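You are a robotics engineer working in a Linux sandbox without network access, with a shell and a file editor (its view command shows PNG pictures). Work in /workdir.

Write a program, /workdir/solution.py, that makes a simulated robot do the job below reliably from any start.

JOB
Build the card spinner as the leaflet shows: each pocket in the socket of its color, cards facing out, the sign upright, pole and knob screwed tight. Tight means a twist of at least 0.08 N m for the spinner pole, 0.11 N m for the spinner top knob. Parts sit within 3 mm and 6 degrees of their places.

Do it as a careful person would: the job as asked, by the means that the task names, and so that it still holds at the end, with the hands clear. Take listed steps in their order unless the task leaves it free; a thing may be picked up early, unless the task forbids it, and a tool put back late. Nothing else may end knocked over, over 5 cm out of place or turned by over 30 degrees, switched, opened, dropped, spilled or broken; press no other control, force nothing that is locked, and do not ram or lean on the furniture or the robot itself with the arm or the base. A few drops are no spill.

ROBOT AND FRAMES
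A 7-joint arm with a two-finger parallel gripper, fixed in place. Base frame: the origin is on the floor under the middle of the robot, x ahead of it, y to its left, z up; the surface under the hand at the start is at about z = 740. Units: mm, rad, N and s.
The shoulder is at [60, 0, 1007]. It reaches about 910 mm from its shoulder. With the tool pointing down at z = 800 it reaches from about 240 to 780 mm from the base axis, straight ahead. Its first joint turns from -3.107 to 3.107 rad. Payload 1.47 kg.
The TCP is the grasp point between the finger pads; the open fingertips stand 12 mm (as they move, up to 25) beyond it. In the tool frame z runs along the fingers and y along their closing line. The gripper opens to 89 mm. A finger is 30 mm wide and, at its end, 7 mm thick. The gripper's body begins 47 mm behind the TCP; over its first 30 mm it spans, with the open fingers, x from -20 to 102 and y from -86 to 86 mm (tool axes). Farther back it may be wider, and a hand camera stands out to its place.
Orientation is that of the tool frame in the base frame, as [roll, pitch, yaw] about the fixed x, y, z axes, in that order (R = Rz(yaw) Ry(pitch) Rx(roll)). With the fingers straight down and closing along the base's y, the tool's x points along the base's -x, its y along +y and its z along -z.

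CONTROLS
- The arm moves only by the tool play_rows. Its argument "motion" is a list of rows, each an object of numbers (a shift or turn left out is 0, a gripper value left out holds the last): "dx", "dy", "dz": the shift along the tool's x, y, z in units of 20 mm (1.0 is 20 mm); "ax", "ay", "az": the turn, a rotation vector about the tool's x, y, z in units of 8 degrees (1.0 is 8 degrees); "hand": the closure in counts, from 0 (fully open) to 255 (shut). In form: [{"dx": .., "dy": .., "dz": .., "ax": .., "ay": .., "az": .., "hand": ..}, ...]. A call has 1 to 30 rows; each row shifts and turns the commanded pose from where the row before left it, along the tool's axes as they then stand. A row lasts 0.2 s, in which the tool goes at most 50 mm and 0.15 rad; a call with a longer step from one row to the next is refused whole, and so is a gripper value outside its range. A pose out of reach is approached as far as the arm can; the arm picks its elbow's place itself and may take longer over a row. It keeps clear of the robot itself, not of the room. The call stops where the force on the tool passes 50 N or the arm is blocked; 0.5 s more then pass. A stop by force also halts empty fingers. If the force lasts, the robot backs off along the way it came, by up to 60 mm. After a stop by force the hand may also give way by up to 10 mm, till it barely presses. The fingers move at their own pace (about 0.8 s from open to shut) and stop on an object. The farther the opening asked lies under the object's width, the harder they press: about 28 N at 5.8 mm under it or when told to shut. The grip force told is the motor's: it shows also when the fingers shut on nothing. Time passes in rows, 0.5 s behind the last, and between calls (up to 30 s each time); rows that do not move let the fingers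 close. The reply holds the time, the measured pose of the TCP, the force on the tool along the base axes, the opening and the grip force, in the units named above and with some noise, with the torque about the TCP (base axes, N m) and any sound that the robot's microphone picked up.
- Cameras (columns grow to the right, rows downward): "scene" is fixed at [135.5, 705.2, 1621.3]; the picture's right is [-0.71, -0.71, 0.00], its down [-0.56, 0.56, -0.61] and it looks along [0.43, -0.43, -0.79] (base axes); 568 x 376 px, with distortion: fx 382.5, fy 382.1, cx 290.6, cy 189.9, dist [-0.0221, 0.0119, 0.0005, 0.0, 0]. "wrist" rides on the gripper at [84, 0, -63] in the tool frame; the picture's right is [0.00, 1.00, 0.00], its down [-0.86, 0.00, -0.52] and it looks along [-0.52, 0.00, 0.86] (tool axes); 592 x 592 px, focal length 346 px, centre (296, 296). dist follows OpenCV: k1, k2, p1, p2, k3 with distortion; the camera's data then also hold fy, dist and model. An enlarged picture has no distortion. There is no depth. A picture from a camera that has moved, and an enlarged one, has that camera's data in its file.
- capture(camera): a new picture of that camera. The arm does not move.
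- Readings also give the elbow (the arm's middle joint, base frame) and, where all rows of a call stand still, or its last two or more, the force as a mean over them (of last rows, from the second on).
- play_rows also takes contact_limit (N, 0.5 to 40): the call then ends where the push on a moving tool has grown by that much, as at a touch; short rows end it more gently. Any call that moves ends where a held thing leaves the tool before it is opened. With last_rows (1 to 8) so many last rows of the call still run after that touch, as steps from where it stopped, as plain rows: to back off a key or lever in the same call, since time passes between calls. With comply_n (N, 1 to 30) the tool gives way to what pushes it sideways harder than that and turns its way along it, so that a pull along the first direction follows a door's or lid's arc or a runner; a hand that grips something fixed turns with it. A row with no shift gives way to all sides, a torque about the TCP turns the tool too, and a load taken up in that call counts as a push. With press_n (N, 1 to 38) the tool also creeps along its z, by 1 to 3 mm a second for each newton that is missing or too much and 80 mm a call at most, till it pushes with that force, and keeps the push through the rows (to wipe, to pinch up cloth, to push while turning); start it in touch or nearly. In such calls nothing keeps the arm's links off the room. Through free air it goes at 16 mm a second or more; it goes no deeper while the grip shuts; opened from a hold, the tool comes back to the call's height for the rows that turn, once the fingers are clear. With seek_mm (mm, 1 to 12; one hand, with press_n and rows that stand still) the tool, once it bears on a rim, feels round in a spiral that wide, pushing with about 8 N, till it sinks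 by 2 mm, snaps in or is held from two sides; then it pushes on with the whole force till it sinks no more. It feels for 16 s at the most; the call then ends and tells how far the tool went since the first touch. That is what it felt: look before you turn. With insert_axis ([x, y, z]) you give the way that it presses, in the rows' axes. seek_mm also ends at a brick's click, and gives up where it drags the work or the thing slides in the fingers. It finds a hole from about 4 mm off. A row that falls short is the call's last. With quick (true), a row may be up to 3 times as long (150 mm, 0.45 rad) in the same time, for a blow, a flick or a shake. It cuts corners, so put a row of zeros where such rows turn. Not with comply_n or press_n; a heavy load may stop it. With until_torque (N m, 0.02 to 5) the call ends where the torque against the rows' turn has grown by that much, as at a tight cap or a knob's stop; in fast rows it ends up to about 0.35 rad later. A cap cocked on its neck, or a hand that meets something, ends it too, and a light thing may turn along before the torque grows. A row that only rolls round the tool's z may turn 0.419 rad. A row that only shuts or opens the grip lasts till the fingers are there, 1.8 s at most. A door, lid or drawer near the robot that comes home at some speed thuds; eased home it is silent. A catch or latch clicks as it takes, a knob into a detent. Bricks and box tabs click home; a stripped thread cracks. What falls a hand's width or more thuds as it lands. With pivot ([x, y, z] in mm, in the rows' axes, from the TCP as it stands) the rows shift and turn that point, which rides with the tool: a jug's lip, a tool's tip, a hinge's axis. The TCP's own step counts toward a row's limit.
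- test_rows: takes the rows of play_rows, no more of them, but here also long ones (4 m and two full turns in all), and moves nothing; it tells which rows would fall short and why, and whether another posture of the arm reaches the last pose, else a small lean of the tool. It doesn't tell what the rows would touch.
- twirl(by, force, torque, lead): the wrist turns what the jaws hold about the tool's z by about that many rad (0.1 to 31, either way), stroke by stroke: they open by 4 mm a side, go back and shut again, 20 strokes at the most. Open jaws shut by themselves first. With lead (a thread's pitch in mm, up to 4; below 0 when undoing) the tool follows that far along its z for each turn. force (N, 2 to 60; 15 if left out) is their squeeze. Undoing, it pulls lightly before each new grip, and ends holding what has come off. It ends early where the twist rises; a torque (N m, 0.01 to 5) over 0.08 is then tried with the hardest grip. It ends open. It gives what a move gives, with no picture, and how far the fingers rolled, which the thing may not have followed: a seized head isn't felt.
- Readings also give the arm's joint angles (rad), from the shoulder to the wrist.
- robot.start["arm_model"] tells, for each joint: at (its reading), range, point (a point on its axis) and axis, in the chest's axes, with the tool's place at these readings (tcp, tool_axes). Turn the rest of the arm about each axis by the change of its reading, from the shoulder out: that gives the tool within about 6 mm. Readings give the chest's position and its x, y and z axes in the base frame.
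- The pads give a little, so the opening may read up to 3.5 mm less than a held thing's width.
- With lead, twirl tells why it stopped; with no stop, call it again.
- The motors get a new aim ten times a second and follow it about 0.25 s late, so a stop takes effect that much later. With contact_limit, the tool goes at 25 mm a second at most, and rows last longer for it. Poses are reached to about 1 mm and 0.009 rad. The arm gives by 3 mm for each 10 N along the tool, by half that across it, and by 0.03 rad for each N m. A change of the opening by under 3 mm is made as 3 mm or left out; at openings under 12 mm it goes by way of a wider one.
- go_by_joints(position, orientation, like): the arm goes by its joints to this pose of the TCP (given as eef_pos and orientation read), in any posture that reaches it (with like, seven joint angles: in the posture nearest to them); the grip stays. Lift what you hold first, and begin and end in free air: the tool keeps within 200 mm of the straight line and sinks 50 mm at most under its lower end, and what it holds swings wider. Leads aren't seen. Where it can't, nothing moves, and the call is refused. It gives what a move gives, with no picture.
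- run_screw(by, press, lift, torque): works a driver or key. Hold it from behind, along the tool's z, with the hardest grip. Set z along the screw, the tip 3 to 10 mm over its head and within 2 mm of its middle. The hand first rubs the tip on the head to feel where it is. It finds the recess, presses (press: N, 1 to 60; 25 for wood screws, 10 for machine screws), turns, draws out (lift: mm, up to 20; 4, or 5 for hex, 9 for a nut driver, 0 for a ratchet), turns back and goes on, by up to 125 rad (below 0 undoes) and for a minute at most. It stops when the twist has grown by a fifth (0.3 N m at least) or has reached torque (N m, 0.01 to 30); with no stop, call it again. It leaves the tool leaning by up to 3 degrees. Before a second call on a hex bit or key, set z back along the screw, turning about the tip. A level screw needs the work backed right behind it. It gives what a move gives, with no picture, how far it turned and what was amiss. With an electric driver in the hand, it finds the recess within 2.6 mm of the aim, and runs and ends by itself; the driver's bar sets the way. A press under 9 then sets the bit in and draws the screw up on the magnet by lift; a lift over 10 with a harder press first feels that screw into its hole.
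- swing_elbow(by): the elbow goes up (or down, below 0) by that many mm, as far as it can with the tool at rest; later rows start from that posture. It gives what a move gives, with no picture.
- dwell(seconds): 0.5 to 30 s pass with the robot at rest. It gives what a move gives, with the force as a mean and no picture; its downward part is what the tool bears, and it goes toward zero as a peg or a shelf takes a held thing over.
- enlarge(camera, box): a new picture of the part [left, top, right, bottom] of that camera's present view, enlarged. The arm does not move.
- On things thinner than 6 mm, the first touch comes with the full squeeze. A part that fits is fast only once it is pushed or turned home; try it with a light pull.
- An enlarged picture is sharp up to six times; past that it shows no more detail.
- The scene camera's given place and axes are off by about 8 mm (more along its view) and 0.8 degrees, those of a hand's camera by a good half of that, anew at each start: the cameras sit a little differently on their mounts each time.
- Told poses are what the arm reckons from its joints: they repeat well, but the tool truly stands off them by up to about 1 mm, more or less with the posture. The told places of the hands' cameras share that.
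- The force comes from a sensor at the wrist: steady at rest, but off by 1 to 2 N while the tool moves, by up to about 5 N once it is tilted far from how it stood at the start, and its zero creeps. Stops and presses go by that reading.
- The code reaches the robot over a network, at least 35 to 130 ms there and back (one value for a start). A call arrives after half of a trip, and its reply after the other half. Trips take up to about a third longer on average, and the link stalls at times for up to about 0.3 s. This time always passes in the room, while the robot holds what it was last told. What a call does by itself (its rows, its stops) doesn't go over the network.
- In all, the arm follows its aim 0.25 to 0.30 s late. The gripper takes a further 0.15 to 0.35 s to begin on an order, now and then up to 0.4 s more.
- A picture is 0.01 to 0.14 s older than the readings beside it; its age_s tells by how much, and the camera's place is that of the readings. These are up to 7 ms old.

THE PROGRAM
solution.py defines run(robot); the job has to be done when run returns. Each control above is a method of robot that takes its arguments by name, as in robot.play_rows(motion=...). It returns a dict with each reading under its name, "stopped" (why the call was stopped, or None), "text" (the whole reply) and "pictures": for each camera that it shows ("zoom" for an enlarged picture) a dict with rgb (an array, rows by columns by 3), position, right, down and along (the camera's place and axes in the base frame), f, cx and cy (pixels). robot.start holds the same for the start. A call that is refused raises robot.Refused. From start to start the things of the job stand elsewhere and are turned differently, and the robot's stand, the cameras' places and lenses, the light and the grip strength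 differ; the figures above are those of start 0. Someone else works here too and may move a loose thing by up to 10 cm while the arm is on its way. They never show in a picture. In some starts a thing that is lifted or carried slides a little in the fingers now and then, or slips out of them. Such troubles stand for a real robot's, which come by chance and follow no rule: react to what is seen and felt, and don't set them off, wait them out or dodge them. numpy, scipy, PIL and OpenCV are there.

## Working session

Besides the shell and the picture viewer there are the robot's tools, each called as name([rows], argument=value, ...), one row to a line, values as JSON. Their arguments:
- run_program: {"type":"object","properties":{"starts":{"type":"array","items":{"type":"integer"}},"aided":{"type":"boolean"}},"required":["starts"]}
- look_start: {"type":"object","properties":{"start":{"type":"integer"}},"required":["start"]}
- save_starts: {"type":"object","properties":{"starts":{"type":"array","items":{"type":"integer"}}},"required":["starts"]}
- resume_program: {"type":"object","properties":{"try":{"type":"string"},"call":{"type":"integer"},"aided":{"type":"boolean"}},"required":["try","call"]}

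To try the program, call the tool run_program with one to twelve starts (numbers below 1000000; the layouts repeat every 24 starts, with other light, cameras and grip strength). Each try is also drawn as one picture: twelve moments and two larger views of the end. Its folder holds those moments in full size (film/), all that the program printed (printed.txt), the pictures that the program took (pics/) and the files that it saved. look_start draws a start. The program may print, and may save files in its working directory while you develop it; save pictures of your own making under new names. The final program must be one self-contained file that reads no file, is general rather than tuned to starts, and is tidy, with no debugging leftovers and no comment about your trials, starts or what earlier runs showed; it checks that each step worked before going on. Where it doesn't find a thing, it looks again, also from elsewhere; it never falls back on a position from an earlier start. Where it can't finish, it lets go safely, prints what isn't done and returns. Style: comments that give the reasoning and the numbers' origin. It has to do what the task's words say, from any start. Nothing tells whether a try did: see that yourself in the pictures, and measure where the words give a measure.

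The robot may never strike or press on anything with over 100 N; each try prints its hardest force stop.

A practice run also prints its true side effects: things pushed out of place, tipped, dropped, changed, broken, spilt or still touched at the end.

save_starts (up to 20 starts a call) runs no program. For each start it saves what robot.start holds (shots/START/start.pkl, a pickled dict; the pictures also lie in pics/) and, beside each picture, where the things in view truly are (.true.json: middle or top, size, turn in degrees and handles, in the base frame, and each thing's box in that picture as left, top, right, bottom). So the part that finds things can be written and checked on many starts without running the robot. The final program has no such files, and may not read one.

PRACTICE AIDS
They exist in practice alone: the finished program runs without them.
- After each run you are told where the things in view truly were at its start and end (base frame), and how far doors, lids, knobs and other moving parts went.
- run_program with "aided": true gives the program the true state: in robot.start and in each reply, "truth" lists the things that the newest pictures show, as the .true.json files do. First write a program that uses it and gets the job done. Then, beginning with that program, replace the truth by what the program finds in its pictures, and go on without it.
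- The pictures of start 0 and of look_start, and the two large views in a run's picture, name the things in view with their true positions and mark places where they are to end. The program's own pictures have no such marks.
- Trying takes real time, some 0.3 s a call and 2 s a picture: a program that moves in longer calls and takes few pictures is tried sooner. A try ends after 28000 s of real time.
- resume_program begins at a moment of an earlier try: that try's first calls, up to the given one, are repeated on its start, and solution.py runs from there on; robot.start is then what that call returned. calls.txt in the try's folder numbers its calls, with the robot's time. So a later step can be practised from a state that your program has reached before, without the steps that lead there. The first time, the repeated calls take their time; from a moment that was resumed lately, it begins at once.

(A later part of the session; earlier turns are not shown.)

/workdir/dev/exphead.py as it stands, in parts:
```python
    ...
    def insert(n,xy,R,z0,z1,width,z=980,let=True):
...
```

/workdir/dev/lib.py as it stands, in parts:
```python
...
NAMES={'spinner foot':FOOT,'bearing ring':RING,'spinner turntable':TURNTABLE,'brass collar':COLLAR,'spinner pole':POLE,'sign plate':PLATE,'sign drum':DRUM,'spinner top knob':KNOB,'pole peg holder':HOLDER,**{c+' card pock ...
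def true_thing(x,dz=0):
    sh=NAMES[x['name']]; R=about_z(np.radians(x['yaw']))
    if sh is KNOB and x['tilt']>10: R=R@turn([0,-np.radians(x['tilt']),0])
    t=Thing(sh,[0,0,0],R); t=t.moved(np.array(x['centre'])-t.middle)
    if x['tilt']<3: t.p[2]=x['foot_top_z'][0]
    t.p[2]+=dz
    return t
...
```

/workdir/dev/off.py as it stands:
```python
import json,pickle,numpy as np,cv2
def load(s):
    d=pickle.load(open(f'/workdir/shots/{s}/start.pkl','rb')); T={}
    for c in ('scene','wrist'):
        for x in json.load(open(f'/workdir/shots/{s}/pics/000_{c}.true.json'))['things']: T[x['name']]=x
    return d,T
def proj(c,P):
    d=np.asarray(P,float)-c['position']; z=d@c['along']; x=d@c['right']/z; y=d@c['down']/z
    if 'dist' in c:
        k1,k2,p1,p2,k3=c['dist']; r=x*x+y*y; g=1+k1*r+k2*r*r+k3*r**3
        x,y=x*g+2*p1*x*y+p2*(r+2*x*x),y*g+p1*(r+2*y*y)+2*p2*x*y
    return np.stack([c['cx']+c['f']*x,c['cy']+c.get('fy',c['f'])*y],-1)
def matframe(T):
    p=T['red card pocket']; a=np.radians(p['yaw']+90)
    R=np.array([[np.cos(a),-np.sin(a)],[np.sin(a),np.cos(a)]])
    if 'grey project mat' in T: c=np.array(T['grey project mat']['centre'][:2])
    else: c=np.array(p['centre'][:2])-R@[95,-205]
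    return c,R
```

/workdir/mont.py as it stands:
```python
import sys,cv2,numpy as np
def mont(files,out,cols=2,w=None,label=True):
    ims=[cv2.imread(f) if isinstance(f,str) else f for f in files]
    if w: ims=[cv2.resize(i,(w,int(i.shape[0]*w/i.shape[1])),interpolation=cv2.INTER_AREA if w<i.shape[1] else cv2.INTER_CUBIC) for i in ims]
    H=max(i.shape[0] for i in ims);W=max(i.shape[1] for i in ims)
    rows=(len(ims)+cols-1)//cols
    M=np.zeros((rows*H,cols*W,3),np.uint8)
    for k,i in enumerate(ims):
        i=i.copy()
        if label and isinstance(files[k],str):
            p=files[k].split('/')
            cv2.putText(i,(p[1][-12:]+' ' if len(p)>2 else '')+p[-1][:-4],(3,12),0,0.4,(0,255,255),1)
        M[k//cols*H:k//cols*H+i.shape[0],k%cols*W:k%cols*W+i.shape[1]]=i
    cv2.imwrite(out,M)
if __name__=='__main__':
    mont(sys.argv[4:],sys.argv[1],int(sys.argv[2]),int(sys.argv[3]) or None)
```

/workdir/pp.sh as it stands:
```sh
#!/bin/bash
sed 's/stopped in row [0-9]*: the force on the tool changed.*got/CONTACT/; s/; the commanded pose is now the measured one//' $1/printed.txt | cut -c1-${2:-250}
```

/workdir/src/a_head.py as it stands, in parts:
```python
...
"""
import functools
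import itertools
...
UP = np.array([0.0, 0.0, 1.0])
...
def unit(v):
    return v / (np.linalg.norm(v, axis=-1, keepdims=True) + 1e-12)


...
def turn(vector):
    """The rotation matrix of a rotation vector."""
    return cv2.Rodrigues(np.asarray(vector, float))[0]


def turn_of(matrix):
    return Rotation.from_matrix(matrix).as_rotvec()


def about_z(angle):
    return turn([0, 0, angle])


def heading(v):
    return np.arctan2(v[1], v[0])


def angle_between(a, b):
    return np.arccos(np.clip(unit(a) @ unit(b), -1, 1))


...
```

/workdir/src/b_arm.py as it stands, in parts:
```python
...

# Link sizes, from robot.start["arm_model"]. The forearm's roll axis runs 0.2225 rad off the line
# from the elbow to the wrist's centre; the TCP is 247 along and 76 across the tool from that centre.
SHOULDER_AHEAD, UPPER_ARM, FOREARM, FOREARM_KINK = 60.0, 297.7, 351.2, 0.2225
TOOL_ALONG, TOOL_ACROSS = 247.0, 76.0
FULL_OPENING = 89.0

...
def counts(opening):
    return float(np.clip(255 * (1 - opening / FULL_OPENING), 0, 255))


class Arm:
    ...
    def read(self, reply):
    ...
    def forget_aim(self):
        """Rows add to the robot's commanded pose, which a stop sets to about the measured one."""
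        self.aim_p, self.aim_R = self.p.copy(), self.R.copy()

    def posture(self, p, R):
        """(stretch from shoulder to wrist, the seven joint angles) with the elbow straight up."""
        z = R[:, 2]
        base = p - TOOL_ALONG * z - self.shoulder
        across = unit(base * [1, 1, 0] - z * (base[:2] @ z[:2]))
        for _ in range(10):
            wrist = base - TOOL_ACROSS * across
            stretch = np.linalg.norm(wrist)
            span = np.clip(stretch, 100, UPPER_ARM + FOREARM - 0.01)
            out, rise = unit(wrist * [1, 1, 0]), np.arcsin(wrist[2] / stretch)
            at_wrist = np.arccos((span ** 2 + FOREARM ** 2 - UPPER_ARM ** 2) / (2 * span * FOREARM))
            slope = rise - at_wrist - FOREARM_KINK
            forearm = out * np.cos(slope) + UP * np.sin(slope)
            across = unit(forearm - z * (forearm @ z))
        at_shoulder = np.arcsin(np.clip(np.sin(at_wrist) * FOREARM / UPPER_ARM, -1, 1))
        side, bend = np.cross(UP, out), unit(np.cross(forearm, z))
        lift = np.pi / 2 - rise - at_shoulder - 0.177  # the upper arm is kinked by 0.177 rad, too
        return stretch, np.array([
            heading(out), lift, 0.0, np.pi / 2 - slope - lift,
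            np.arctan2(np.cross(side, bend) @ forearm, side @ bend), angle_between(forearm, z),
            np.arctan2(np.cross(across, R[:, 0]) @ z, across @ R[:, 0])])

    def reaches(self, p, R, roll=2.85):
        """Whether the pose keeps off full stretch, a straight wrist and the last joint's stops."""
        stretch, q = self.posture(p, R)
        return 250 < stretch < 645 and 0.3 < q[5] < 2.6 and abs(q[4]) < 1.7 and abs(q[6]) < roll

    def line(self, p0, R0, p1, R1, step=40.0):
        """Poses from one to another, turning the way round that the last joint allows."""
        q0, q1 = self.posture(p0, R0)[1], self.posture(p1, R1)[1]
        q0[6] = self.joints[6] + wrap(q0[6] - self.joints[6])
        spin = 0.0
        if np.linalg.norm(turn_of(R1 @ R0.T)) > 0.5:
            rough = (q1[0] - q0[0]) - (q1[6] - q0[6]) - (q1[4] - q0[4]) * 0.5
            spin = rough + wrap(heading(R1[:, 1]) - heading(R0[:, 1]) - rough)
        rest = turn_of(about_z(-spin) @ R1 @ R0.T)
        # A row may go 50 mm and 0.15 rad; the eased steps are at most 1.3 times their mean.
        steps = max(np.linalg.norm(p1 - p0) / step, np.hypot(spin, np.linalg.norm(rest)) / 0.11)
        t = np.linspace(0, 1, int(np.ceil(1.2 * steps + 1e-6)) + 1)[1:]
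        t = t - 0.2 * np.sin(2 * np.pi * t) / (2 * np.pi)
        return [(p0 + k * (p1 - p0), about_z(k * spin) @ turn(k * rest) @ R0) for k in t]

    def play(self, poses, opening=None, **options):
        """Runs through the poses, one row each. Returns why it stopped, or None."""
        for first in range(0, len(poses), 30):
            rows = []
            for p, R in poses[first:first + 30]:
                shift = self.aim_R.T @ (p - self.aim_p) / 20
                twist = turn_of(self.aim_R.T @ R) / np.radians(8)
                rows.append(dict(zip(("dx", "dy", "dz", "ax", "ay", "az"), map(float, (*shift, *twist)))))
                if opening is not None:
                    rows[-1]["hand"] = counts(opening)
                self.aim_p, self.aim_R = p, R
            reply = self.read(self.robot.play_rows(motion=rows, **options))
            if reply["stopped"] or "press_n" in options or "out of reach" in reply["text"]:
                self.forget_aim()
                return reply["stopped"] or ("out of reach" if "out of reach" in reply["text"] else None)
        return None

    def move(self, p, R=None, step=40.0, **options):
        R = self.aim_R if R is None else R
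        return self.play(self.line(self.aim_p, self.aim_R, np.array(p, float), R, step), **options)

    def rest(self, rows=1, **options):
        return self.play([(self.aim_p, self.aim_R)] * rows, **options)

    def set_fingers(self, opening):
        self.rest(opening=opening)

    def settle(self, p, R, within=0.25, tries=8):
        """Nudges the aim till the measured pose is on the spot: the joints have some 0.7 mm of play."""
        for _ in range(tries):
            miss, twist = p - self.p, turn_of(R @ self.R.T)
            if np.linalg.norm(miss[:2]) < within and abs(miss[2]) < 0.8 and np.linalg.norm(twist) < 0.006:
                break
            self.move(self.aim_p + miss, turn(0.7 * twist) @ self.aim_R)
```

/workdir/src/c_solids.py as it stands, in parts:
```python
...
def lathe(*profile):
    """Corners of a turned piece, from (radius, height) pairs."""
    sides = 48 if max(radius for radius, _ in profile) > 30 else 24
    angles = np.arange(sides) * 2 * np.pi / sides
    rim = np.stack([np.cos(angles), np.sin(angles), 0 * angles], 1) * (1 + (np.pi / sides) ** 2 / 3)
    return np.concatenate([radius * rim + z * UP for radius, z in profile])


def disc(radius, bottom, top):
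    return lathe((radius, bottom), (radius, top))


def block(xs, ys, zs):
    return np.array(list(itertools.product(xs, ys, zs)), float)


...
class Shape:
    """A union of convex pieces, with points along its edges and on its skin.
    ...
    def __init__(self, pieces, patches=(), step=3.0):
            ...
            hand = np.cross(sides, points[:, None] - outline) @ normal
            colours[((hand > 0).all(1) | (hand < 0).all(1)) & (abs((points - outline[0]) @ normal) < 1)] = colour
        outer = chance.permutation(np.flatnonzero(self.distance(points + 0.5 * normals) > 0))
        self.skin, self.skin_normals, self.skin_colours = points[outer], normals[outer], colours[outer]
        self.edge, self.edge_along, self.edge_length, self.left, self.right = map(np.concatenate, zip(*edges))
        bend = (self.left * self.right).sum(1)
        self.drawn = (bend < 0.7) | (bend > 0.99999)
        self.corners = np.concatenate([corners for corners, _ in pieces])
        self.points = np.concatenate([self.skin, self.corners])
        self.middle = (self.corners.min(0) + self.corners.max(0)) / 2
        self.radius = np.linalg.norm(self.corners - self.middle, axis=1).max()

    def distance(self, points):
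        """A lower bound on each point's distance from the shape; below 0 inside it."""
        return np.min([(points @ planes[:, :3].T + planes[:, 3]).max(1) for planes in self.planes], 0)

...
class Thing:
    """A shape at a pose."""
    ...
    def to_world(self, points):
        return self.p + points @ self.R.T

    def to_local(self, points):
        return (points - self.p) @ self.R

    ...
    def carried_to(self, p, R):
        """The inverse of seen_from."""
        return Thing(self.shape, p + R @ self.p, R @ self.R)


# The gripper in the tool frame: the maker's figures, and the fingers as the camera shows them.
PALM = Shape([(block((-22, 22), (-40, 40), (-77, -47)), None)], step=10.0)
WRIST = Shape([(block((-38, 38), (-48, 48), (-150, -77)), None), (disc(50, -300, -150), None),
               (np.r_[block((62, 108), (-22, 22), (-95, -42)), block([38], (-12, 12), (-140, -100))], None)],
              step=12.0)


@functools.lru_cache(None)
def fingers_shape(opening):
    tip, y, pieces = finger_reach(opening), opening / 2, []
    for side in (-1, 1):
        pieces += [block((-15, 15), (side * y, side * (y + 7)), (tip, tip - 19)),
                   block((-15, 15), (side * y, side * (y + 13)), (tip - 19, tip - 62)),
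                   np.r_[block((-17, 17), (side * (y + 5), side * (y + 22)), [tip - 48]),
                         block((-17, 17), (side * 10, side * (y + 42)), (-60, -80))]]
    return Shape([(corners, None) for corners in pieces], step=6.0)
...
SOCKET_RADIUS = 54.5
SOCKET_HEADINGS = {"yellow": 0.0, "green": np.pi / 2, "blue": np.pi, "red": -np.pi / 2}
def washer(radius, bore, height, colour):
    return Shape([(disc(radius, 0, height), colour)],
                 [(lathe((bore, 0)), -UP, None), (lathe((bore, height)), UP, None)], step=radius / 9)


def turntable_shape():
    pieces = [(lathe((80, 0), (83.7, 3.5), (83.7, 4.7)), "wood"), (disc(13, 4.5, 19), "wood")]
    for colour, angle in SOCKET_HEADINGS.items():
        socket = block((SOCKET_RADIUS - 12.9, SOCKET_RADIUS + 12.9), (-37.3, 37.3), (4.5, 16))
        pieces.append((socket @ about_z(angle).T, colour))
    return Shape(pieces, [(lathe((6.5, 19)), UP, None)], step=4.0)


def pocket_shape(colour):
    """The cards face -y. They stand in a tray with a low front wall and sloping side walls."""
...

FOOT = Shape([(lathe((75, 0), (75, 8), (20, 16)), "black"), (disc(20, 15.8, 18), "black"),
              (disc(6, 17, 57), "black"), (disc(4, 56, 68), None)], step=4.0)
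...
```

View /workdir/tmp/a.png

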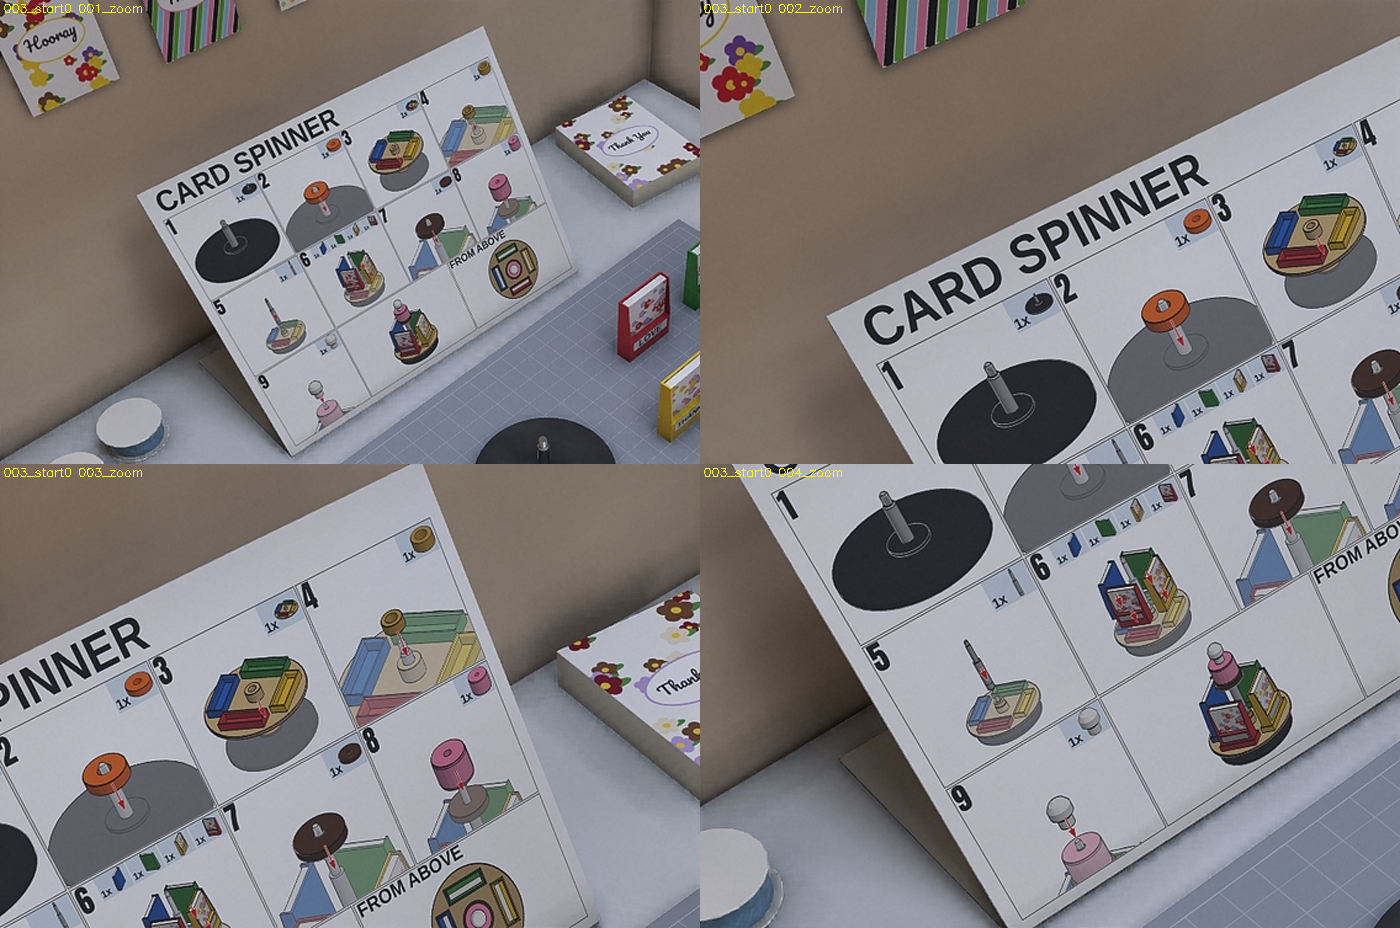

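```bash
cd /workdir && ./pp.sh runs/007_start15 260 | head -30; echo; ./pp.sh runs/008_start15 230 | grep -v "^{" | head -90; python3 -c "
import pickle
d=pickle.load(open('shots/0/start.pkl','rb')); print([j['range'] for j in d['arm_model']['joints']] if 'joints' in d['arm_model'] else d['arm_model']); print(d.keys())"
```

```text
start [ 479.8  150.  1020.5] q [ 0.15 -0.11  0.18  2.01  0.02  1.24  0.33] canon [ 0.34 -0.11  0.    2.01 -0.    1.24  0.34] elbow [77.1, 12.2, 1304.1] t 349.3 None
a [ 560.8 -110.9  929.4] q [-0.12  0.18 -0.11  1.93  0.02  1.03 -0.24] canon [-0.22  0.18  0.    1.93  0.    1.03 -0.22] elbow [162.1, -18.0, 1285.8] t 352.9 None
az-.22 [ 560.9 -110.6  930.2] q [ 0.12  0.19 -0.36  1.93  0.07  1.03  2.87] canon [-0.22  0.18  0.    1.93 -0.    1.03  2.93] elbow [164.1, -5.9, 1286.1] t 360.4 None
y-70 [560.2 -70.8 930.1] q [ 0.17  0.16 -0.33  1.97  0.06  1.02  2.96] canon [-0.14  0.15  0.    1.97 -0.    1.02  3.  ] elbow [157.0, -0.0, 1288.0] t 361.4 None
y-40 [560.6 -41.3 930. ] q [ 0.21  0.15 -0.3   1.98  0.05  1.02  3.02] canon [-0.08  0.14  0.    1.98 -0.    1.02  3.06] elbow [154.0, 3.8, 1289.0] t 362.2 None
y0 [560.8  -0.2 929.7] q [ 0.56  0.16 -0.59  1.98  0.1   1.02  3.06] canon [ 0.    0.14  0.    1.98 -0.    1.02  3.14] elbow [153.0, 24.0, 1289.0] t 363.4 None
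y40 [560.6  38.5 930.2] q [ 0.96  0.23 -0.94  1.97  0.21  1.04  3.06] canon [ 0.08  0.14  0.    1.98 -0.    1.02 -3.06] elbow [150.9, 55.1, 1285.0] t 364.4 None
y80 [561.   78.8 930.2] q [ 1.17  0.32 -1.11  1.95  0.33  1.07  3.06] canon [ 0.16  0.16  0.    1.96 -0.    1.03 -2.98] elbow [148.1, 88.1, 1277.0] t 365.3 None
low [560.2  79.1 920. ] q [ 1.16  0.34 -1.09  1.97  0.34  1.04  3.05] canon [ 0.16  0.17  0.    1.98 -0.    1.   -2.98] elbow [151.2, 90.0, 1275.9] t 366.3 None
back [ 480.3  148.9 1018.9] q [ 1.64 -0.31 -1.16  2.   -0.3   1.28  0.58] canon [ 0.34 -0.11  0.    2.01 -0.    1.24  0.34] elbow [113.0, -67.0, 1292.1] t 375.1 None
swing [ 480.4  149.2 1019. ] F [-0.4 -0.2 -0.1] Tq [0.03, -0.03, 0.01] o 39.7 0.1 t 376.0 ['out of reach, approached as far as the arm can: row 1']
swung [ 480.4  149.2 1019. ] q [ 1.56 -0.26 -1.1   2.   -0.25  1.27  0.54] canon [ 0.34 -0.11  0.    2.01  0.    1.24  0.34] elbow [106.1, -54.0, 1296.2] t 376.0 None
after [ 479.8  149.8 1020.1] q [ 1.56 -0.27 -1.1   2.   -0.25  1.27  0.54] canon [ 0.34 -0.11  0.    2.01 -0.    1.24  0.34] elbow [106.1, -54.0, 1296.2] t 376.8 None
   q [ 1.25 -0.62 -1.03  2.96 -1.56  0.36  1.15] want [ 0.27 -0.25  0.    2.79  0.77  0.16 -0.97] elbow [56.0, -154.0, 1262.1]
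   q [ 1.99 -0.82 -1.39  2.49 -0.94  1.09 -0.35] want [ 0.55 -0.14  0.    2.57 -0.    0.71 -1.05] elbow [192.0, -167.9, 1213.9]
   q [ 1.23 -0.18 -0.69  2.57 -0.17  0.72  2.28] want [ 0.55 -0.14  0.    2.57 -0.    0.71  2.15] elbow [87.9, -22.1, 1302.9]
   q [ 2.46 -0.38 -1.92  2.21 -0.28  1.11  0.54] want [0.48 0.14 0.   2.22 0.09 1.08 0.23] elbow [188.9, -41.1, 1272.1]

reset [ 0.17  0.18  0.14  1.78 -0.03  1.15 -0.09] -> [ 0.27  0.18  0.03  1.78 -0.01  1.15 -0.11] 347.3
   q [ 1.46 -0.07 -1.45  2.31 -0.1   0.84 -3.06] want [ 0.   -0.01  0.    2.31 -0.    0.84 -3.14] elbow [110.0, -21.0, 1299.9]
down [494.4   1.2 826.5] F [-0.1 -0.3 -0.1] Tq [0.05, 0.0, 0.0] o 84.0 0.1 t 363.0 
shut yellow card pocket [494.3   1.1 826.9] F [ 0.2 -0.4 -0.1] Tq [0.05, -0.02, -0.01] o 67.9 27.4 t 365.9 ['mean force: [0.09, -0.47, -0.16]']
lift [494.1   1.5 866.9] F [ 0.  -0.3  0. ] Tq [0.04, 0.02, 0.0] o 0.0 22.5 t 368.5 ['mean force: [-0.03, -0.32, -0.13]']
[ 1.18  0.8  -1.17  1.58  0.76  1.28 -0.79]
pocket down, want 859.9 [613.2 192.8 853.8] F [ 0.1 -0.2  0. ] Tq [0.03, 0.03, 0.01] o 0.0 22.8 t 387.3 
   q [ 1.1   1.23 -1.75  2.15  1.19  1.53  2.07] want [-0.26  0.04  0.    2.26  0.    0.85  2.88] elbow [229.8, 220.0, 1114.0]
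down [ 492.7 -114.   827. ] F [ 0.1 -0.3  0.2] Tq [0.04, 0.04, 0.0] o 84.3 0.1 t 414.0 
shut blue card pocket [ 492.7 -114.1  827.3] F [-0.1 -0.5  0.2] Tq [0.06, 0.01, 0.0] o 67.9 27.5 t 416.9 ['mean force: [0.0, -0.42, 0.19]']
lift [ 492.8 -114.2  866.4] F [-0.2 -0.3 -0.7] Tq [0.04, 0.0, 0.0] o 67.9 27.8 t 419.5 ['mean force: [-0.1, -0.32, -0.64]']
[ 1.5   1.26 -1.77  1.98  1.2   1.62  1.94]
pocket down, want 860.3 [528.  124.5 859.6] F [-0.3 -0.6  0.9] Tq [0.06, 0.0, 0.01] o 67.9 27.9 t 434.4 ["CONTACT"]
   q [ 0.96  1.26 -1.65  1.76  1.25  1.58  2.33] want [-0.1   0.34  0.    1.86  0.    0.95  3.04] elbow [262.0, 198.2, 1100.1]
down [602.9 -55.3 826.9] F [-0.1 -0.3  0.2] Tq [0.04, 0.01, 0.01] o 84.0 0.0 t 453.1 
shut red card pocket [602.9 -55.4 827.1] F [ 0.1 -0.2  0.1] Tq [0.01, 0.04, 0.0] o 67.9 27.9 t 456.0 ['mean force: [0.13, -0.25, 0.19]']
lift [602.8 -55.2 867.1] F [ 0.1 -0.5 -0.6] Tq [0.06, 0.04, 0.0] o 67.9 27.4 t 458.6 ['mean force: [0.11, -0.5, -0.51]']
[ 1.24  1.   -1.48  1.7   1.01  1.42  0.5 ]
pocket down, want 860.1 [605.6 116.6 859.4] F [-0.4 -0.5  0.9] Tq [0.07, 0.0, 0.02] o 67.9 27.5 t 476.8 ["CONTACT"]
   q [ 0.69  1.23 -1.59  1.66  1.23  1.57  2.17] want [-0.3   0.41  0.    1.75  0.    0.98  2.84] elbow [305.8, 134.2, 1107.2]
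down [ 602.4 -169.6  827.7] F [ 0.1 -0.4  0.2] Tq [0.05, 0.03, 0.01] o 84.0 0.1 t 494.9 
shut green card pocket [ 602.3 -169.8  827.9] F [ 0.  -0.7  0.5] Tq [0.07, 0.02, 0.01] o 67.9 28.4 t 497.8 ['mean force: [0.0, -0.59, 0.39]']
lift [ 601.5 -169.6  867.9] F [ 0.1 -0.5 -0.6] Tq [0.07, 0.04, 0.0] o 67.9 27.2 t 500.4 ['mean force: [0.09, -0.51, -0.65]']
[ 1.38  0.44 -1.1   1.93  0.46  1.06 -2.17]
pocket down, want 860.9 [536.4 202.2 860.4] F [ 0.1 -0.7  1.8] Tq [0.04, 0.07, 0.01] o 67.9 27.5 t 521.7 ["CONTACT"]
   q [ 1.79  0.25 -0.97  2.3   0.33  0.72 -0.24] want [0.83 0.15 0.   2.3  0.   0.69 0.  ] elbow [80.0, 109.0, 1283.1]
down [361.  332.4 772.3] F [ 0.4 -0.5  0.1] Tq [0.06, 0.08, 0.01] o 71.9 0.1 t 543.5 
shut sign plate [361.  332.3 772.4] F [ 0.3 -0.7  0.2] Tq [0.08, 0.06, 0.01] o 56.1 27.9 t 546.2 ['mean force: [0.29, -0.64, 0.15]']
lift [361.1 331.5 812.1] F [ 0.3 -0.5 -0.4] Tq [0.06, 0.05, 0.01] o 56.1 27.3 t 548.8 ['mean force: [0.29, -0.46, -0.33]']
   q [ 1.27  0.43 -1.18  1.71  0.42  1.29 -0.29] want [0.3  0.2  0.   1.72 0.   1.21 0.  ] elbow [147.9, 120.9, 1263.9]
touch, rise 129.0 [570.5 158.6 901.4] F [-0.1 -0.5  0.6] Tq [0.04, 0.04, 0.01] o 56.1 27.2 t 566.1 ["CONTACT"]
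   q [ 0.48  0.64 -1.07  1.94  0.68  0.98 -0.46] want [-0.45  0.35  0.    1.97  0.    0.82 -0.  ] elbow [254.0, 49.0, 1228.1]
down [ 535.1 -231.7  785.8] F [-0.1 -0.8  0. ] Tq [0.1, 0.0, 0.02] o 62.9 0.1 t 579.6 
shut sign drum [ 534.8 -231.6  785.7] F [-0.3 -0.7 -0.1] Tq [0.07, 0.02, 0.01] o 45.0 27.6 t 582.5 ['mean force: [-0.19, -0.73, -0.2]']
lift [ 534.7 -231.6  825.1] F [ 0.1 -0.5 -0.8] Tq [0.06, 0.03, 0.01] o 45.0 27.8 t 585.1 ['mean force: [0.16, -0.55, -0.69]']
   q [ 1.28  0.41 -1.18  1.69  0.39  1.31 -0.27] want [0.3  0.2  0.   1.69 0.   1.25 0.  ] elbow [145.1, 116.0, 1268.1]
touch, rise 137.9 [571.3 158.7 923.6] F [ 0.  -0.8  0.2] Tq [0.08, 0.04, 0.02] o 44.3 28.4 t 602.6 ["CONTACT"]
reach (np.float64(469.093484561126), array([0.4 , 0.54, 0.  , 1.93, 0.22, 1.35, 0.21]))
   q [ 1.22  0.68 -0.98  1.87  0.59  1.67 -0.11] want [0.4  0.42 0.   1.91 0.21 1.49 0.24] elbow [171.0, 178.8, 1216.7]
down [388.6 200.2 790.7] F [-1.7  2.   1.7] Tq [0.02, -0.19, 0.27] o 43.7 0.1 t 614.8 ["CONTACT"]
shut [388.5 200.3 790.4] F [-1.7  1.4  3. ] Tq [0.07, -0.37, 0.23] o 26.0 28.1 t 617.2 ['mean force: [-1.65, 1.5, 2.98]']
(np.float64(375.0144730861369), array([ 0.83,  0.36,  0.  ,  2.32, -1.95,  0.61,  2.57]))
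[ 1.47  0.26 -0.69  2.35 -1.71  0.41  2.37]
stand 781.6 [456.2 328.1 782.9] F [ 0.  -0.6  0.4] Tq [0.01, 0.05, 0.05] o 26.0 27.8 t 628.1 ["CONTACT"]
   q [ 1.08  0.41 -0.45  1.93  0.24  0.85 -0.17] want [0.67 0.37 0.   1.94 0.   0.83 0.  ] elbow [155.9, 131.0, 1255.8]
down [481.2 331.2 782.8] F [ 0.  -0.3 -0.2] Tq [0.03, 0.01, 0.02] o 43.7 0.0 t 640.1 
shut spinner top knob [481.3 330.8 782.7] F [ 0.3 -0.3 -0.1] Tq [0.05, 0.07, 0.01] o 27.6 27.9 t 643.0 ['mean force: [0.41, -0.35, -0.08]']
lift [481.2 330.8 822.9] F [ 0.3 -0.3 -0.5] Tq [0.03, 0.05, 0.01] o 27.6 28.1 t 645.6 ['mean force: [0.36, -0.28, -0.48]']
   q [ 0.9   0.24 -0.68  1.71  0.16  1.25 -0.11] want [0.3  0.2  0.   1.7  0.   1.24 0.  ] elbow [153.9, 65.9, 1281.0]
touch, rise 180.1 [570.7 158.8 962.8] F [ 0.1 -0.1  0.3] Tq [0.03, 0.05, 0.03] o 27.3 28.0 t 656.7 ["CONTACT"]
twirl 0.15 [570.7 158.9 958.8] F [ 0.2 -0.1  0.2] Tq [0.01, 0.03, 0.02] o 40.9 0.1 t 721.5 ['mean force: [0.34, -0.18, 0.04]', 'fingers rolled: 19.024', 'strokes: 7']
[('spinner top knob', 126.0, [925.0, 960.0]), ('spinner pole', -50.0, [806.0, 931.0]), ('spinner foot', -77.0, [749.0, 817.0]), ('sign drum', 131.0, [887.0, 921.0])]
twirl 0.15 [570.  159.1 955.8] F [ 0.6 -0.2  0. ] Tq [0.02, 0.1, 0.02] o 40.9 0.1 t 783.2 ['mean force: [0.64, 0.04, 0.03]', 'fingers rolled: 15.359', 'strokes: 6']
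[('spinner top knob', -34.0, [922.0, 957.0]), ('spinner pole', -50.0, [806.0, 931.0]), ('spinner foot', -77.0, [749.0, 817.0]), ('sign drum', 131.0, [887.0, 921.0])]
twirl 0.15 [569.6 158.9 955.3] F [ 0.7 -0.1  0. ] Tq [0.01, 0.12, 0.02] o 40.9 0.2 t 816.9 ['mean force: [0.66, -0.06, 0.09]', 'fingers rolled: 3.194', 'strokes: 4', 'stopped: the twist at the wrist rose to the torque asked for']
[('spinner top knob', 124.0, [921.0, 956.0]), ('spinner pole', -50.0, [806.0, 931.0]), ('spinner foot', -77.0, [749.0, 817.0]), ('sign drum', 131.0, [887.0, 921.0])]
twirl 0.20 [569.6 158.9 955.4] F [ 0.8 -0.2 -0.2] Tq [0.01, 0.13, 0.03] o 40.0 0.0 t 829.1 ['mean force: [0.67, -0.06, -0.15]', 'fingers rolled: 0.017', 'strokes: 2', 'stopped: the twist at the wrist rose to the torque asked for']
[('spinner top knob', 126.0, [921.0, 956.0]), ('spinner pole', -48.0, [806.0, 931.0]), ('spinner foot', -77.0, [749.0, 817.0]), ('sign drum', 133.0, [887.0, 921.0])]
twirl 0.30 [569.5 159.  955.4] F [ 0.6 -0.1 -0.1] Tq [0.0, 0.1, 0.03] o 40.9 0.1 t 842.6 ['mean force: [0.61, 0.05, -0.11]', 'fingers rolled: 0.332', 'strokes: 2', 'stopped: the twist at the wrist rose to the torque asked for']
[('spinner top knob', 126.0, [921.0, 956.0]), ('spinner pole', -48.0, [806.0, 931.0]), ('spinner foot', -77.0, [749.0, 817.0]), ('sign drum', 133.0, [887.0, 921.0])]
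twirl 0.45 [569.8 159.1 955.4] F [ 0.5  0.2 -0.1] Tq [-0.04, 0.08, 0.03] o 40.0 0.2 t 857.2 ['mean force: [0.43, 0.16, -0.14]', 'fingers rolled: 0.489', 'strokes: 2', 'stopped: the twist at the wrist rose to the torque asked for']
[('spinner top knob', 128.0, [921.0, 956.0]), ('spinner pole', -46.0, [806.0, 931.0]), ('spinner foot', -77.0, [749.0, 817.0]), ('sign drum', 135.0, [887.0, 921.0])]
twirl 0.70 [570.8 158.7 955.7] F [ 0.5  0.1 -0.3] Tq [-0.04, 0.09, 0.04] o 41.2 0.1 t 887.1 ['mean force: [0.5, 0.14, -0.29]', 'fingers rolled: 1.623', 'strokes: 4', 'stopped: it turns too hard, or the strokes slip, at about 0.49 
[('spinner top knob', 125.0, [921.0, 956.0]), ('spinner pole', -49.0, [806.0, 931.0]), ('spinner foot', -77.0, [749.0, 817.0]), ('sign drum', 132.0, [887.0, 921.0])]
{'at': [1.22225, -0.63862, -0.67335, 2.16421, -0.38135, 1.50866, -2.46493], 'range': [[-3.05433, 3.05433], [-2.02458, 2.05949], [-3.05433, 3.05433], [-0.05236, 3.15905], [-3.05433, 3.05433], [-1.65806, 3.10669], [-3.05433, 3.05433]], 'point': [[60.0, 0.0, 0.0], [60.0, 0.0, 0.0], [0.4, -164.1, 235.3], [42.4, -144.4, 259.7], [330.3, 50.3, 310.1], [330.3, 50.3, 310.1], [389.4, 98.0, 213.0]], 'axis': [[0.0, 0.0, 1.0], [-0.9399, 0.3415, 0.0], [-0.2035, -0.5602, 0.8029], [-0.5638, 0.7376, 0.3717], [0.7774, 0.6258, -0.0626], [-0.6271, 0.779, 0.0003], [-0.0006, 0.0, -1.0]], 'slides': [False, False, False, False, False, False, False], 'tcp': [389.3, 98.0, 63.2], 'tool_axes': [[-1.0, -0.0011, 0.0006], [-0.0011, 1.0, 0.0], [-0.0006, 0.0, -1.0]]}
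dict_keys(['stopped', 'text', 'time', 'eef_pos', 'orientation', 'contact_force', 'wrist_torque', 'opening', 'finger_force', 'joint angles', 'elbow', 'chest position', 'chest axes', 'pictures', 'arm_model'])
```

```bash
cd /workdir && python3 - <<'EOF'
import re
s=open('src/b_arm.py').read()
old=s[s.index('    def posture(self, p, R):'):s.index('    def line(self')]
new='''    def posture(self, p, R):
        """With the elbow straight up: the seven joint angles, the wrist's centre and the elbow."""
        z = R[:, 2]
        base = p - TOOL_ALONG * z - self.shoulder
        across = unit(base * [1, 1, 0] - z * (base[:2] @ z[:2]))
        for _ in range(8):
            wrist = base - TOOL_ACROSS * across
            stretch = np.sqrt(wrist @ wrist)
            span = min(max(stretch, 100), UPPER_ARM + FOREARM - 0.01)
            out, rise = unit(wrist * [1, 1, 0]), np.arcsin(wrist[2] / stretch)
            at_wrist = np.arccos((span ** 2 + FOREARM ** 2 - UPPER_ARM ** 2) / (2 * span * FOREARM))
            slope = rise - at_wrist - FOREARM_KINK
            forearm = out * np.cos(slope) + UP * np.sin(slope)
            across = unit(forearm - z * (forearm @ z))
        upper = rise + np.arcsin(min(np.sin(at_wrist) * FOREARM / UPPER_ARM, 1))
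        side, bend = np.cross(UP, out), unit(np.cross(forearm, z))
        lift = np.pi / 2 - upper - UPPER_ARM_KINK
        joints = np.array([heading(out), lift, 0.0, np.pi / 2 - slope - lift,
                           np.arctan2(np.cross(side, bend) @ forearm, side @ bend), angle_between(forearm, z),
                           np.arctan2(np.cross(across, R[:, 0]) @ z, across @ R[:, 0])])
        return joints, self.shoulder + wrist, self.shoulder + UPPER_ARM * (out * np.cos(upper) + UP * np.sin(upper))

    def stretch(self, p, R):
        return np.linalg.norm(self.posture(p, R)[1] - self.shoulder)

    def strain(self, p, R):
        """A cost that grows toward full stretch, a straight wrist and the last joint's stops (3.05)."""
        q, wrist, _ = self.posture(p, R)
        stretch = np.linalg.norm(wrist - self.shoulder)
        if not (230 < stretch < LONGEST_STRETCH and 0.25 < q[5] < 2.6 and abs(q[4]) < 1.7):
            return np.inf
        return ((max(stretch - 615, 0) / 25) ** 2 + 0.3 * q[4] ** 2 + 2 * max(0.5 - q[5], 0)
                + 0.08 * q[6] ** 2 + 3 * max(abs(q[6]) - 2.7, 0))

    def outward(self, p):
        return heading(p - self.shoulder)

    def within_reach(self, p, R):
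        """The position, drawn in toward the shoulder as far as it has to be."""
        for _ in range(6):
            excess = self.stretch(p, R) - LONGEST_STRETCH
            if excess <= 0:
                break
            p = p - (excess + 1) * unit((p - self.shoulder) * [1, 1, 0])
        return p

'''
s=s.replace(old,new)
s=s.replace('''SHOULDER_AHEAD, UPPER_ARM, FOREARM, FOREARM_KINK = 60.0, 297.7, 351.2, 0.2225
TOOL_ALONG, TOOL_ACROSS = 247.0, 76.0
''','''SHOULDER_AHEAD, UPPER_ARM, FOREARM = 60.0, 297.7, 351.2
UPPER_ARM_KINK, FOREARM_KINK = 0.177, 0.2225
TOOL_ALONG, TOOL_ACROSS = 247.0, 76.0
LONGEST_STRETCH = UPPER_ARM + FOREARM - 5
''').replace('''# Link sizes, from robot.start["arm_model"]. The forearm's roll axis runs 0.2225 rad off the line
# from the elbow to the wrist's centre; the TCP is 247 along and 76 across the tool from that centre.''','''# Link sizes, from robot.start["arm_model"]. A kink is the angle between a link's roll axis and the
# line from joint to joint. The TCP is 247 along and 76 across the tool from the wrist's centre.''')
s=s.replace("q0, q1 = self.posture(p0, R0)[1], self.posture(p1, R1)[1]","q0, q1 = self.posture(p0, R0)[0], self.posture(p1, R1)[0]")
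old=s[s.index('    def play(self'):s.index('    def move(self')]
new='''    def play(self, poses, opening=None, **options):
        """Runs through the poses. Returns why it stopped, or None."""
        steps, (last_p, last_R) = [], (self.aim_p, self.aim_R)
        for p, R in poses:
            shift, twist = p - last_p, turn_of(R @ last_R.T)
            n = int(max(np.linalg.norm(shift) / 48, np.linalg.norm(twist) / 0.14)) + 1
            steps += [(last_p + shift * k / n, turn(twist * k / n) @ last_R) for k in range(1, n + 1)]
            last_p, last_R = p, R
        for first in range(0, len(steps), 30):
            rows = []
            for p, R in steps[first:first + 30]:
                shift = self.aim_R.T @ (p - self.aim_p) / 20
                twist = turn_of(self.aim_R.T @ R) / np.radians(8)
                rows.append(dict(zip(("dx", "dy", "dz", "ax", "ay", "az"), map(float, (*shift, *twist)))))
                if opening is not None:
                    rows[-1]["hand"] = counts(opening)
                self.aim_p, self.aim_R = p, R
            reply = self.read(self.robot.play_rows(motion=rows, **options))
            if reply["stopped"] or "press_n" in options or "out of reach" in reply["text"]:
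                self.forget_aim()
                return reply["stopped"] or ("out of reach" if "out of reach" in reply["text"] else None)
        return None

    def do(self, control, **arguments):
        """Calls a control that moves the arm by itself."""
        reply = self.read(getattr(self.robot, control)(**arguments))
        self.forget_aim()
        return reply

    def straighten(self, p, R):
        """Goes by the joints to the elbow-up posture, from which rows let the elbow wander."""
        self.do("go_by_joints", position=p.tolist(), like=np.clip(self.posture(p, R)[0], -3, 3).tolist(),
                orientation=Rotation.from_matrix(R).as_euler("xyz").tolist())

    def raise_elbow(self):
        sunk = self.posture(self.p, self.R)[2][2] - self.reply["elbow"][2]
        if sunk > 25:
            self.do("swing_elbow", by=float(sunk))

'''
s=s.replace(old,new)
open('src/b_arm.py','w').write(s)

s=open('src/c_solids.py').read()
s=s.replace('''        self.points = np.concatenate([self.skin, self.corners])
''','''        self.probes = np.concatenate([self.corners, chance.permutation(self.edge)[:250]])
''')
s=s.replace('''        return Thing(self.shape, p + R @ self.p, R @ self.R)

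''','''        return Thing(self.shape, p + R @ self.p, R @ self.R)

    def gap(self, other):
        """A lower bound on the distance between two things."""
        apart = np.linalg.norm(self.middle - other.middle) - self.shape.radius - other.shape.radius
        if apart > 30:
            return apart
        return min(a.shape.distance(a.to_local(b.to_world(b.shape.probes))).min()
                   for a, b in ((self, other), (other, self)))


def joined(things):
    """One shape made of several things."""
    return Shape([(t.to_world(corners), colour) for t in things for corners, colour in t.shape.pieces],
                 [(t.to_world(outline), t.R @ normal, colour)
                  for t in things for outline, normal, colour in t.shape.patches], step=4.0)

''')
old=s[s.index('FOOT = Shape('):]
new='''# The ways in which a part comes to rest on a level surface. The knob may lie on the band of its
# head, on that and its neck's rim, or on its dome.
UPRIGHT, ON_SIDE = np.eye(3), turn([0, np.pi / 2, 0])
POCKET_STANCES = (UPRIGHT, turn([-np.pi / 2, 0, 0]), turn([np.pi / 2, 0, 0]), ON_SIDE, ON_SIDE.T)
KNOB_STANCES = tuple(turn([0, tilt, 0]) for tilt in np.radians([90, 0, 73, 125, 180]))


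@dataclasses.dataclass(eq=False)
class Part:
    """Heights are above the part's own underside; those in the spinner, above the foot's."""
    name: str
    shape: Shape
    colour: str                # gives it away in a picture
    width: float = 0.0         # between the pads
    span: tuple = (0, 0)       # heights at which the pads may bear
    lowest: float = 1.5        # of a fingertip, to keep it off the seat and the palm off the top
    seat: float = 0.0          # its height in the spinner
    entry: float = 68.0        # top of the stud, pole or socket that it goes onto or into
    stances: tuple = (UPRIGHT, ON_SIDE)
    is_round: bool = True
    two_way: bool = False      # the same with either face up
    twist: float = 0.0         # N m to screw it to
    socket: float = None       # heading of its socket on the turntable

    @property
    def seated(self):
        """Its pose in the frame of the spinner."""
        if self.socket is None:
            return Thing(self.shape, self.seat * UP)
        return Thing(self.shape, about_z(self.socket) @ [SOCKET_RADIUS, 0, self.seat],
                     about_z(self.socket + np.pi / 2))


MAT = Shape([(block((-210, 210), (-400, 400), (-9, 0)), None)], step=12.0)
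HOLDER = Part("peg holder", Shape([(block((-35, 35), (-35, 35), (0, 11)), "wood"), (disc(3.5, 10, 21), "wood")]),
              "wood", stances=(UPRIGHT,), is_round=False)
PEG_SEAT = 12.0
FOOT = Part("foot", Shape([(lathe((75, 0), (75, 8), (20, 16)), "black"), (disc(20, 15.8, 18), "black"),
                           (disc(6, 17, 57), "black"), (disc(4, 56, 68), None)], step=4.0),
            "black", width=12, span=(20, 56), lowest=25, stances=(UPRIGHT,))
RING = Part("bearing ring", washer(20, 6.5, 10, "orange"), "orange", width=40, span=(0, 10), seat=18, two_way=True)
TURNTABLE = Part("turntable", turntable_shape(), "wood", width=26, span=(5, 19), lowest=6.5, seat=28,
                 stances=(UPRIGHT,), is_round=False)
COLLAR = Part("brass collar", washer(11.5, 6.5, 9.5, "brass"), "brass", width=23, span=(0, 9.5), seat=47,
              two_way=True)
# The job asks for 0.08 and 0.11 N m; over twice that covers the noise of the wrist's sensor.
POLE = Part("pole", Shape([(disc(8, 0, 72), None), (disc(5, 71, 115), None), (disc(4, 114, 125), None)], step=2.0),
            "odd", width=16, span=(40, 72), lowest=58, seat=57, twist=0.2)
POCKETS = [Part(colour + " pocket", pocket_shape(colour), colour, width=68, span=(30, 83), lowest=48, seat=33,
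                entry=44, stances=POCKET_STANCES, is_round=False, socket=angle)
           for colour, angle in SOCKET_HEADINGS.items()]
PLATE = Part("sign plate", washer(28, 5.5, 9, "brown"), "brown", width=56, span=(0, 9), seat=129, entry=182,
             two_way=True)
DRUM = Part("sign drum", washer(24, 5.5, 34, "pink"), "pink", width=48, span=(0, 34), lowest=8, seat=138, entry=182)
KNOB = Part("top knob", Shape([(disc(9, 0, 12), "white"),
                               (lathe((9, 11.5), (14, 16), (14, 26), (10, 32.5), (4, 35)), "white")],
                              [(lathe((4, 0)), -UP, None)], step=1.5),
            "odd", width=28, span=(16, 26), lowest=8, seat=172, entry=182, stances=KNOB_STANCES, twist=0.25)
STEPS = [FOOT, RING, TURNTABLE, COLLAR, POLE, *POCKETS, PLATE, DRUM, KNOB]
'''
s=s.replace(old,new)
open('src/c_solids.py','w').write(s)
s=open('src/a_head.py').read().replace('import functools','import dataclasses\nimport functools')
open('src/a_head.py','w').write(s)

s=open('dev/lib.py').read()
old=s[s.index("NAMES={"):s.index("    t=Thing(sh,[0,0,0],R)")]
new='''NAMES={'spinner foot':FOOT,'bearing ring':RING,'spinner turntable':TURNTABLE,'brass collar':COLLAR,'spinner pole':POLE,'sign plate':PLATE,'sign drum':DRUM,'spinner top knob':KNOB,'pole peg holder':HOLDER,**{p.colour+' card pocket':p for p in POCKETS}}
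TRUE={p:n for n,p in NAMES.items()}
def true_thing(x,dz=0):
    sh=NAMES[x['name']].shape; R=about_z(np.radians(x['yaw']))
    if sh is KNOB.shape and x['tilt']>10: R=R@turn([0,-np.radians(x['tilt']),0])
'''
s=s.replace(old,new)
open('dev/lib.py','w').write(s)
EOF
python3 - <<'EOF'
import sys; sys.path.insert(0,'/workdir/dev')
from lib import *
for s in range(24):
    d,T=load(s)
    print(s,[(n.split()[-1],T[n]['tilt'],T[n]['yaw'],T[n]['foot_top_z']) for n in T if T[n]['tilt']>0 and n in NAMES], [n for n in NAMES if n not in T])
EOF
```

```text
0 [('knob', 90, -18.0, [749.0, 777.0])] []
1 [('knob', 90, 12.0, [749.0, 777.0])] ['pole peg holder']
2 [('knob', 90, 54.0, [749.0, 777.0])] []
3 [('knob', 90, 22.0, [749.0, 777.0])] []
4 [('knob', 134, -102.0, [731.0, 780.0])] []
5 [('knob', 90, -91.0, [749.0, 777.0])] ['pole peg holder']
6 [('drum', 20, 156.0, [737.0, 790.0]), ('knob', 90, 147.0, [749.0, 777.0])] []
7 [('knob', 90, -56.0, [749.0, 777.0])] []
8 [('knob', 90, -84.0, [749.0, 777.0])] []
9 [('knob', 90, -150.0, [749.0, 777.0])] []
10 [('knob', 90, 152.0, [749.0, 777.0])] []
11 [('drum', 18, -150.0, [737.0, 789.0]), ('knob', 90, -100.0, [749.0, 777.0])] []
12 [('knob', 90, -90.0, [749.0, 777.0])] ['pole peg holder']
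13 [('knob', 90, -99.0, [749.0, 777.0])] []
14 [('knob', 90, -47.0, [749.0, 777.0])] ['pole peg holder']
15 [('knob', 90, -176.0, [749.0, 777.0])] ['pole peg holder']
16 [('knob', 90, 18.0, [749.0, 777.0])] []
17 [('knob', 90, 52.0, [749.0, 777.0])] []
18 [('knob', 90, -150.0, [749.0, 777.0])] []
19 [('knob', 90, 108.0, [749.0, 777.0])] []
20 [('knob', 90, 172.0, [749.0, 777.0])] []
21 [('knob', 90, -148.0, [747.0, 779.0])] ['pole peg holder']
22 [('knob', 90, -132.0, [749.0, 777.0])] ['pole peg holder']
23 [('knob', 90, 159.0, [749.0, 777.0])] []
```

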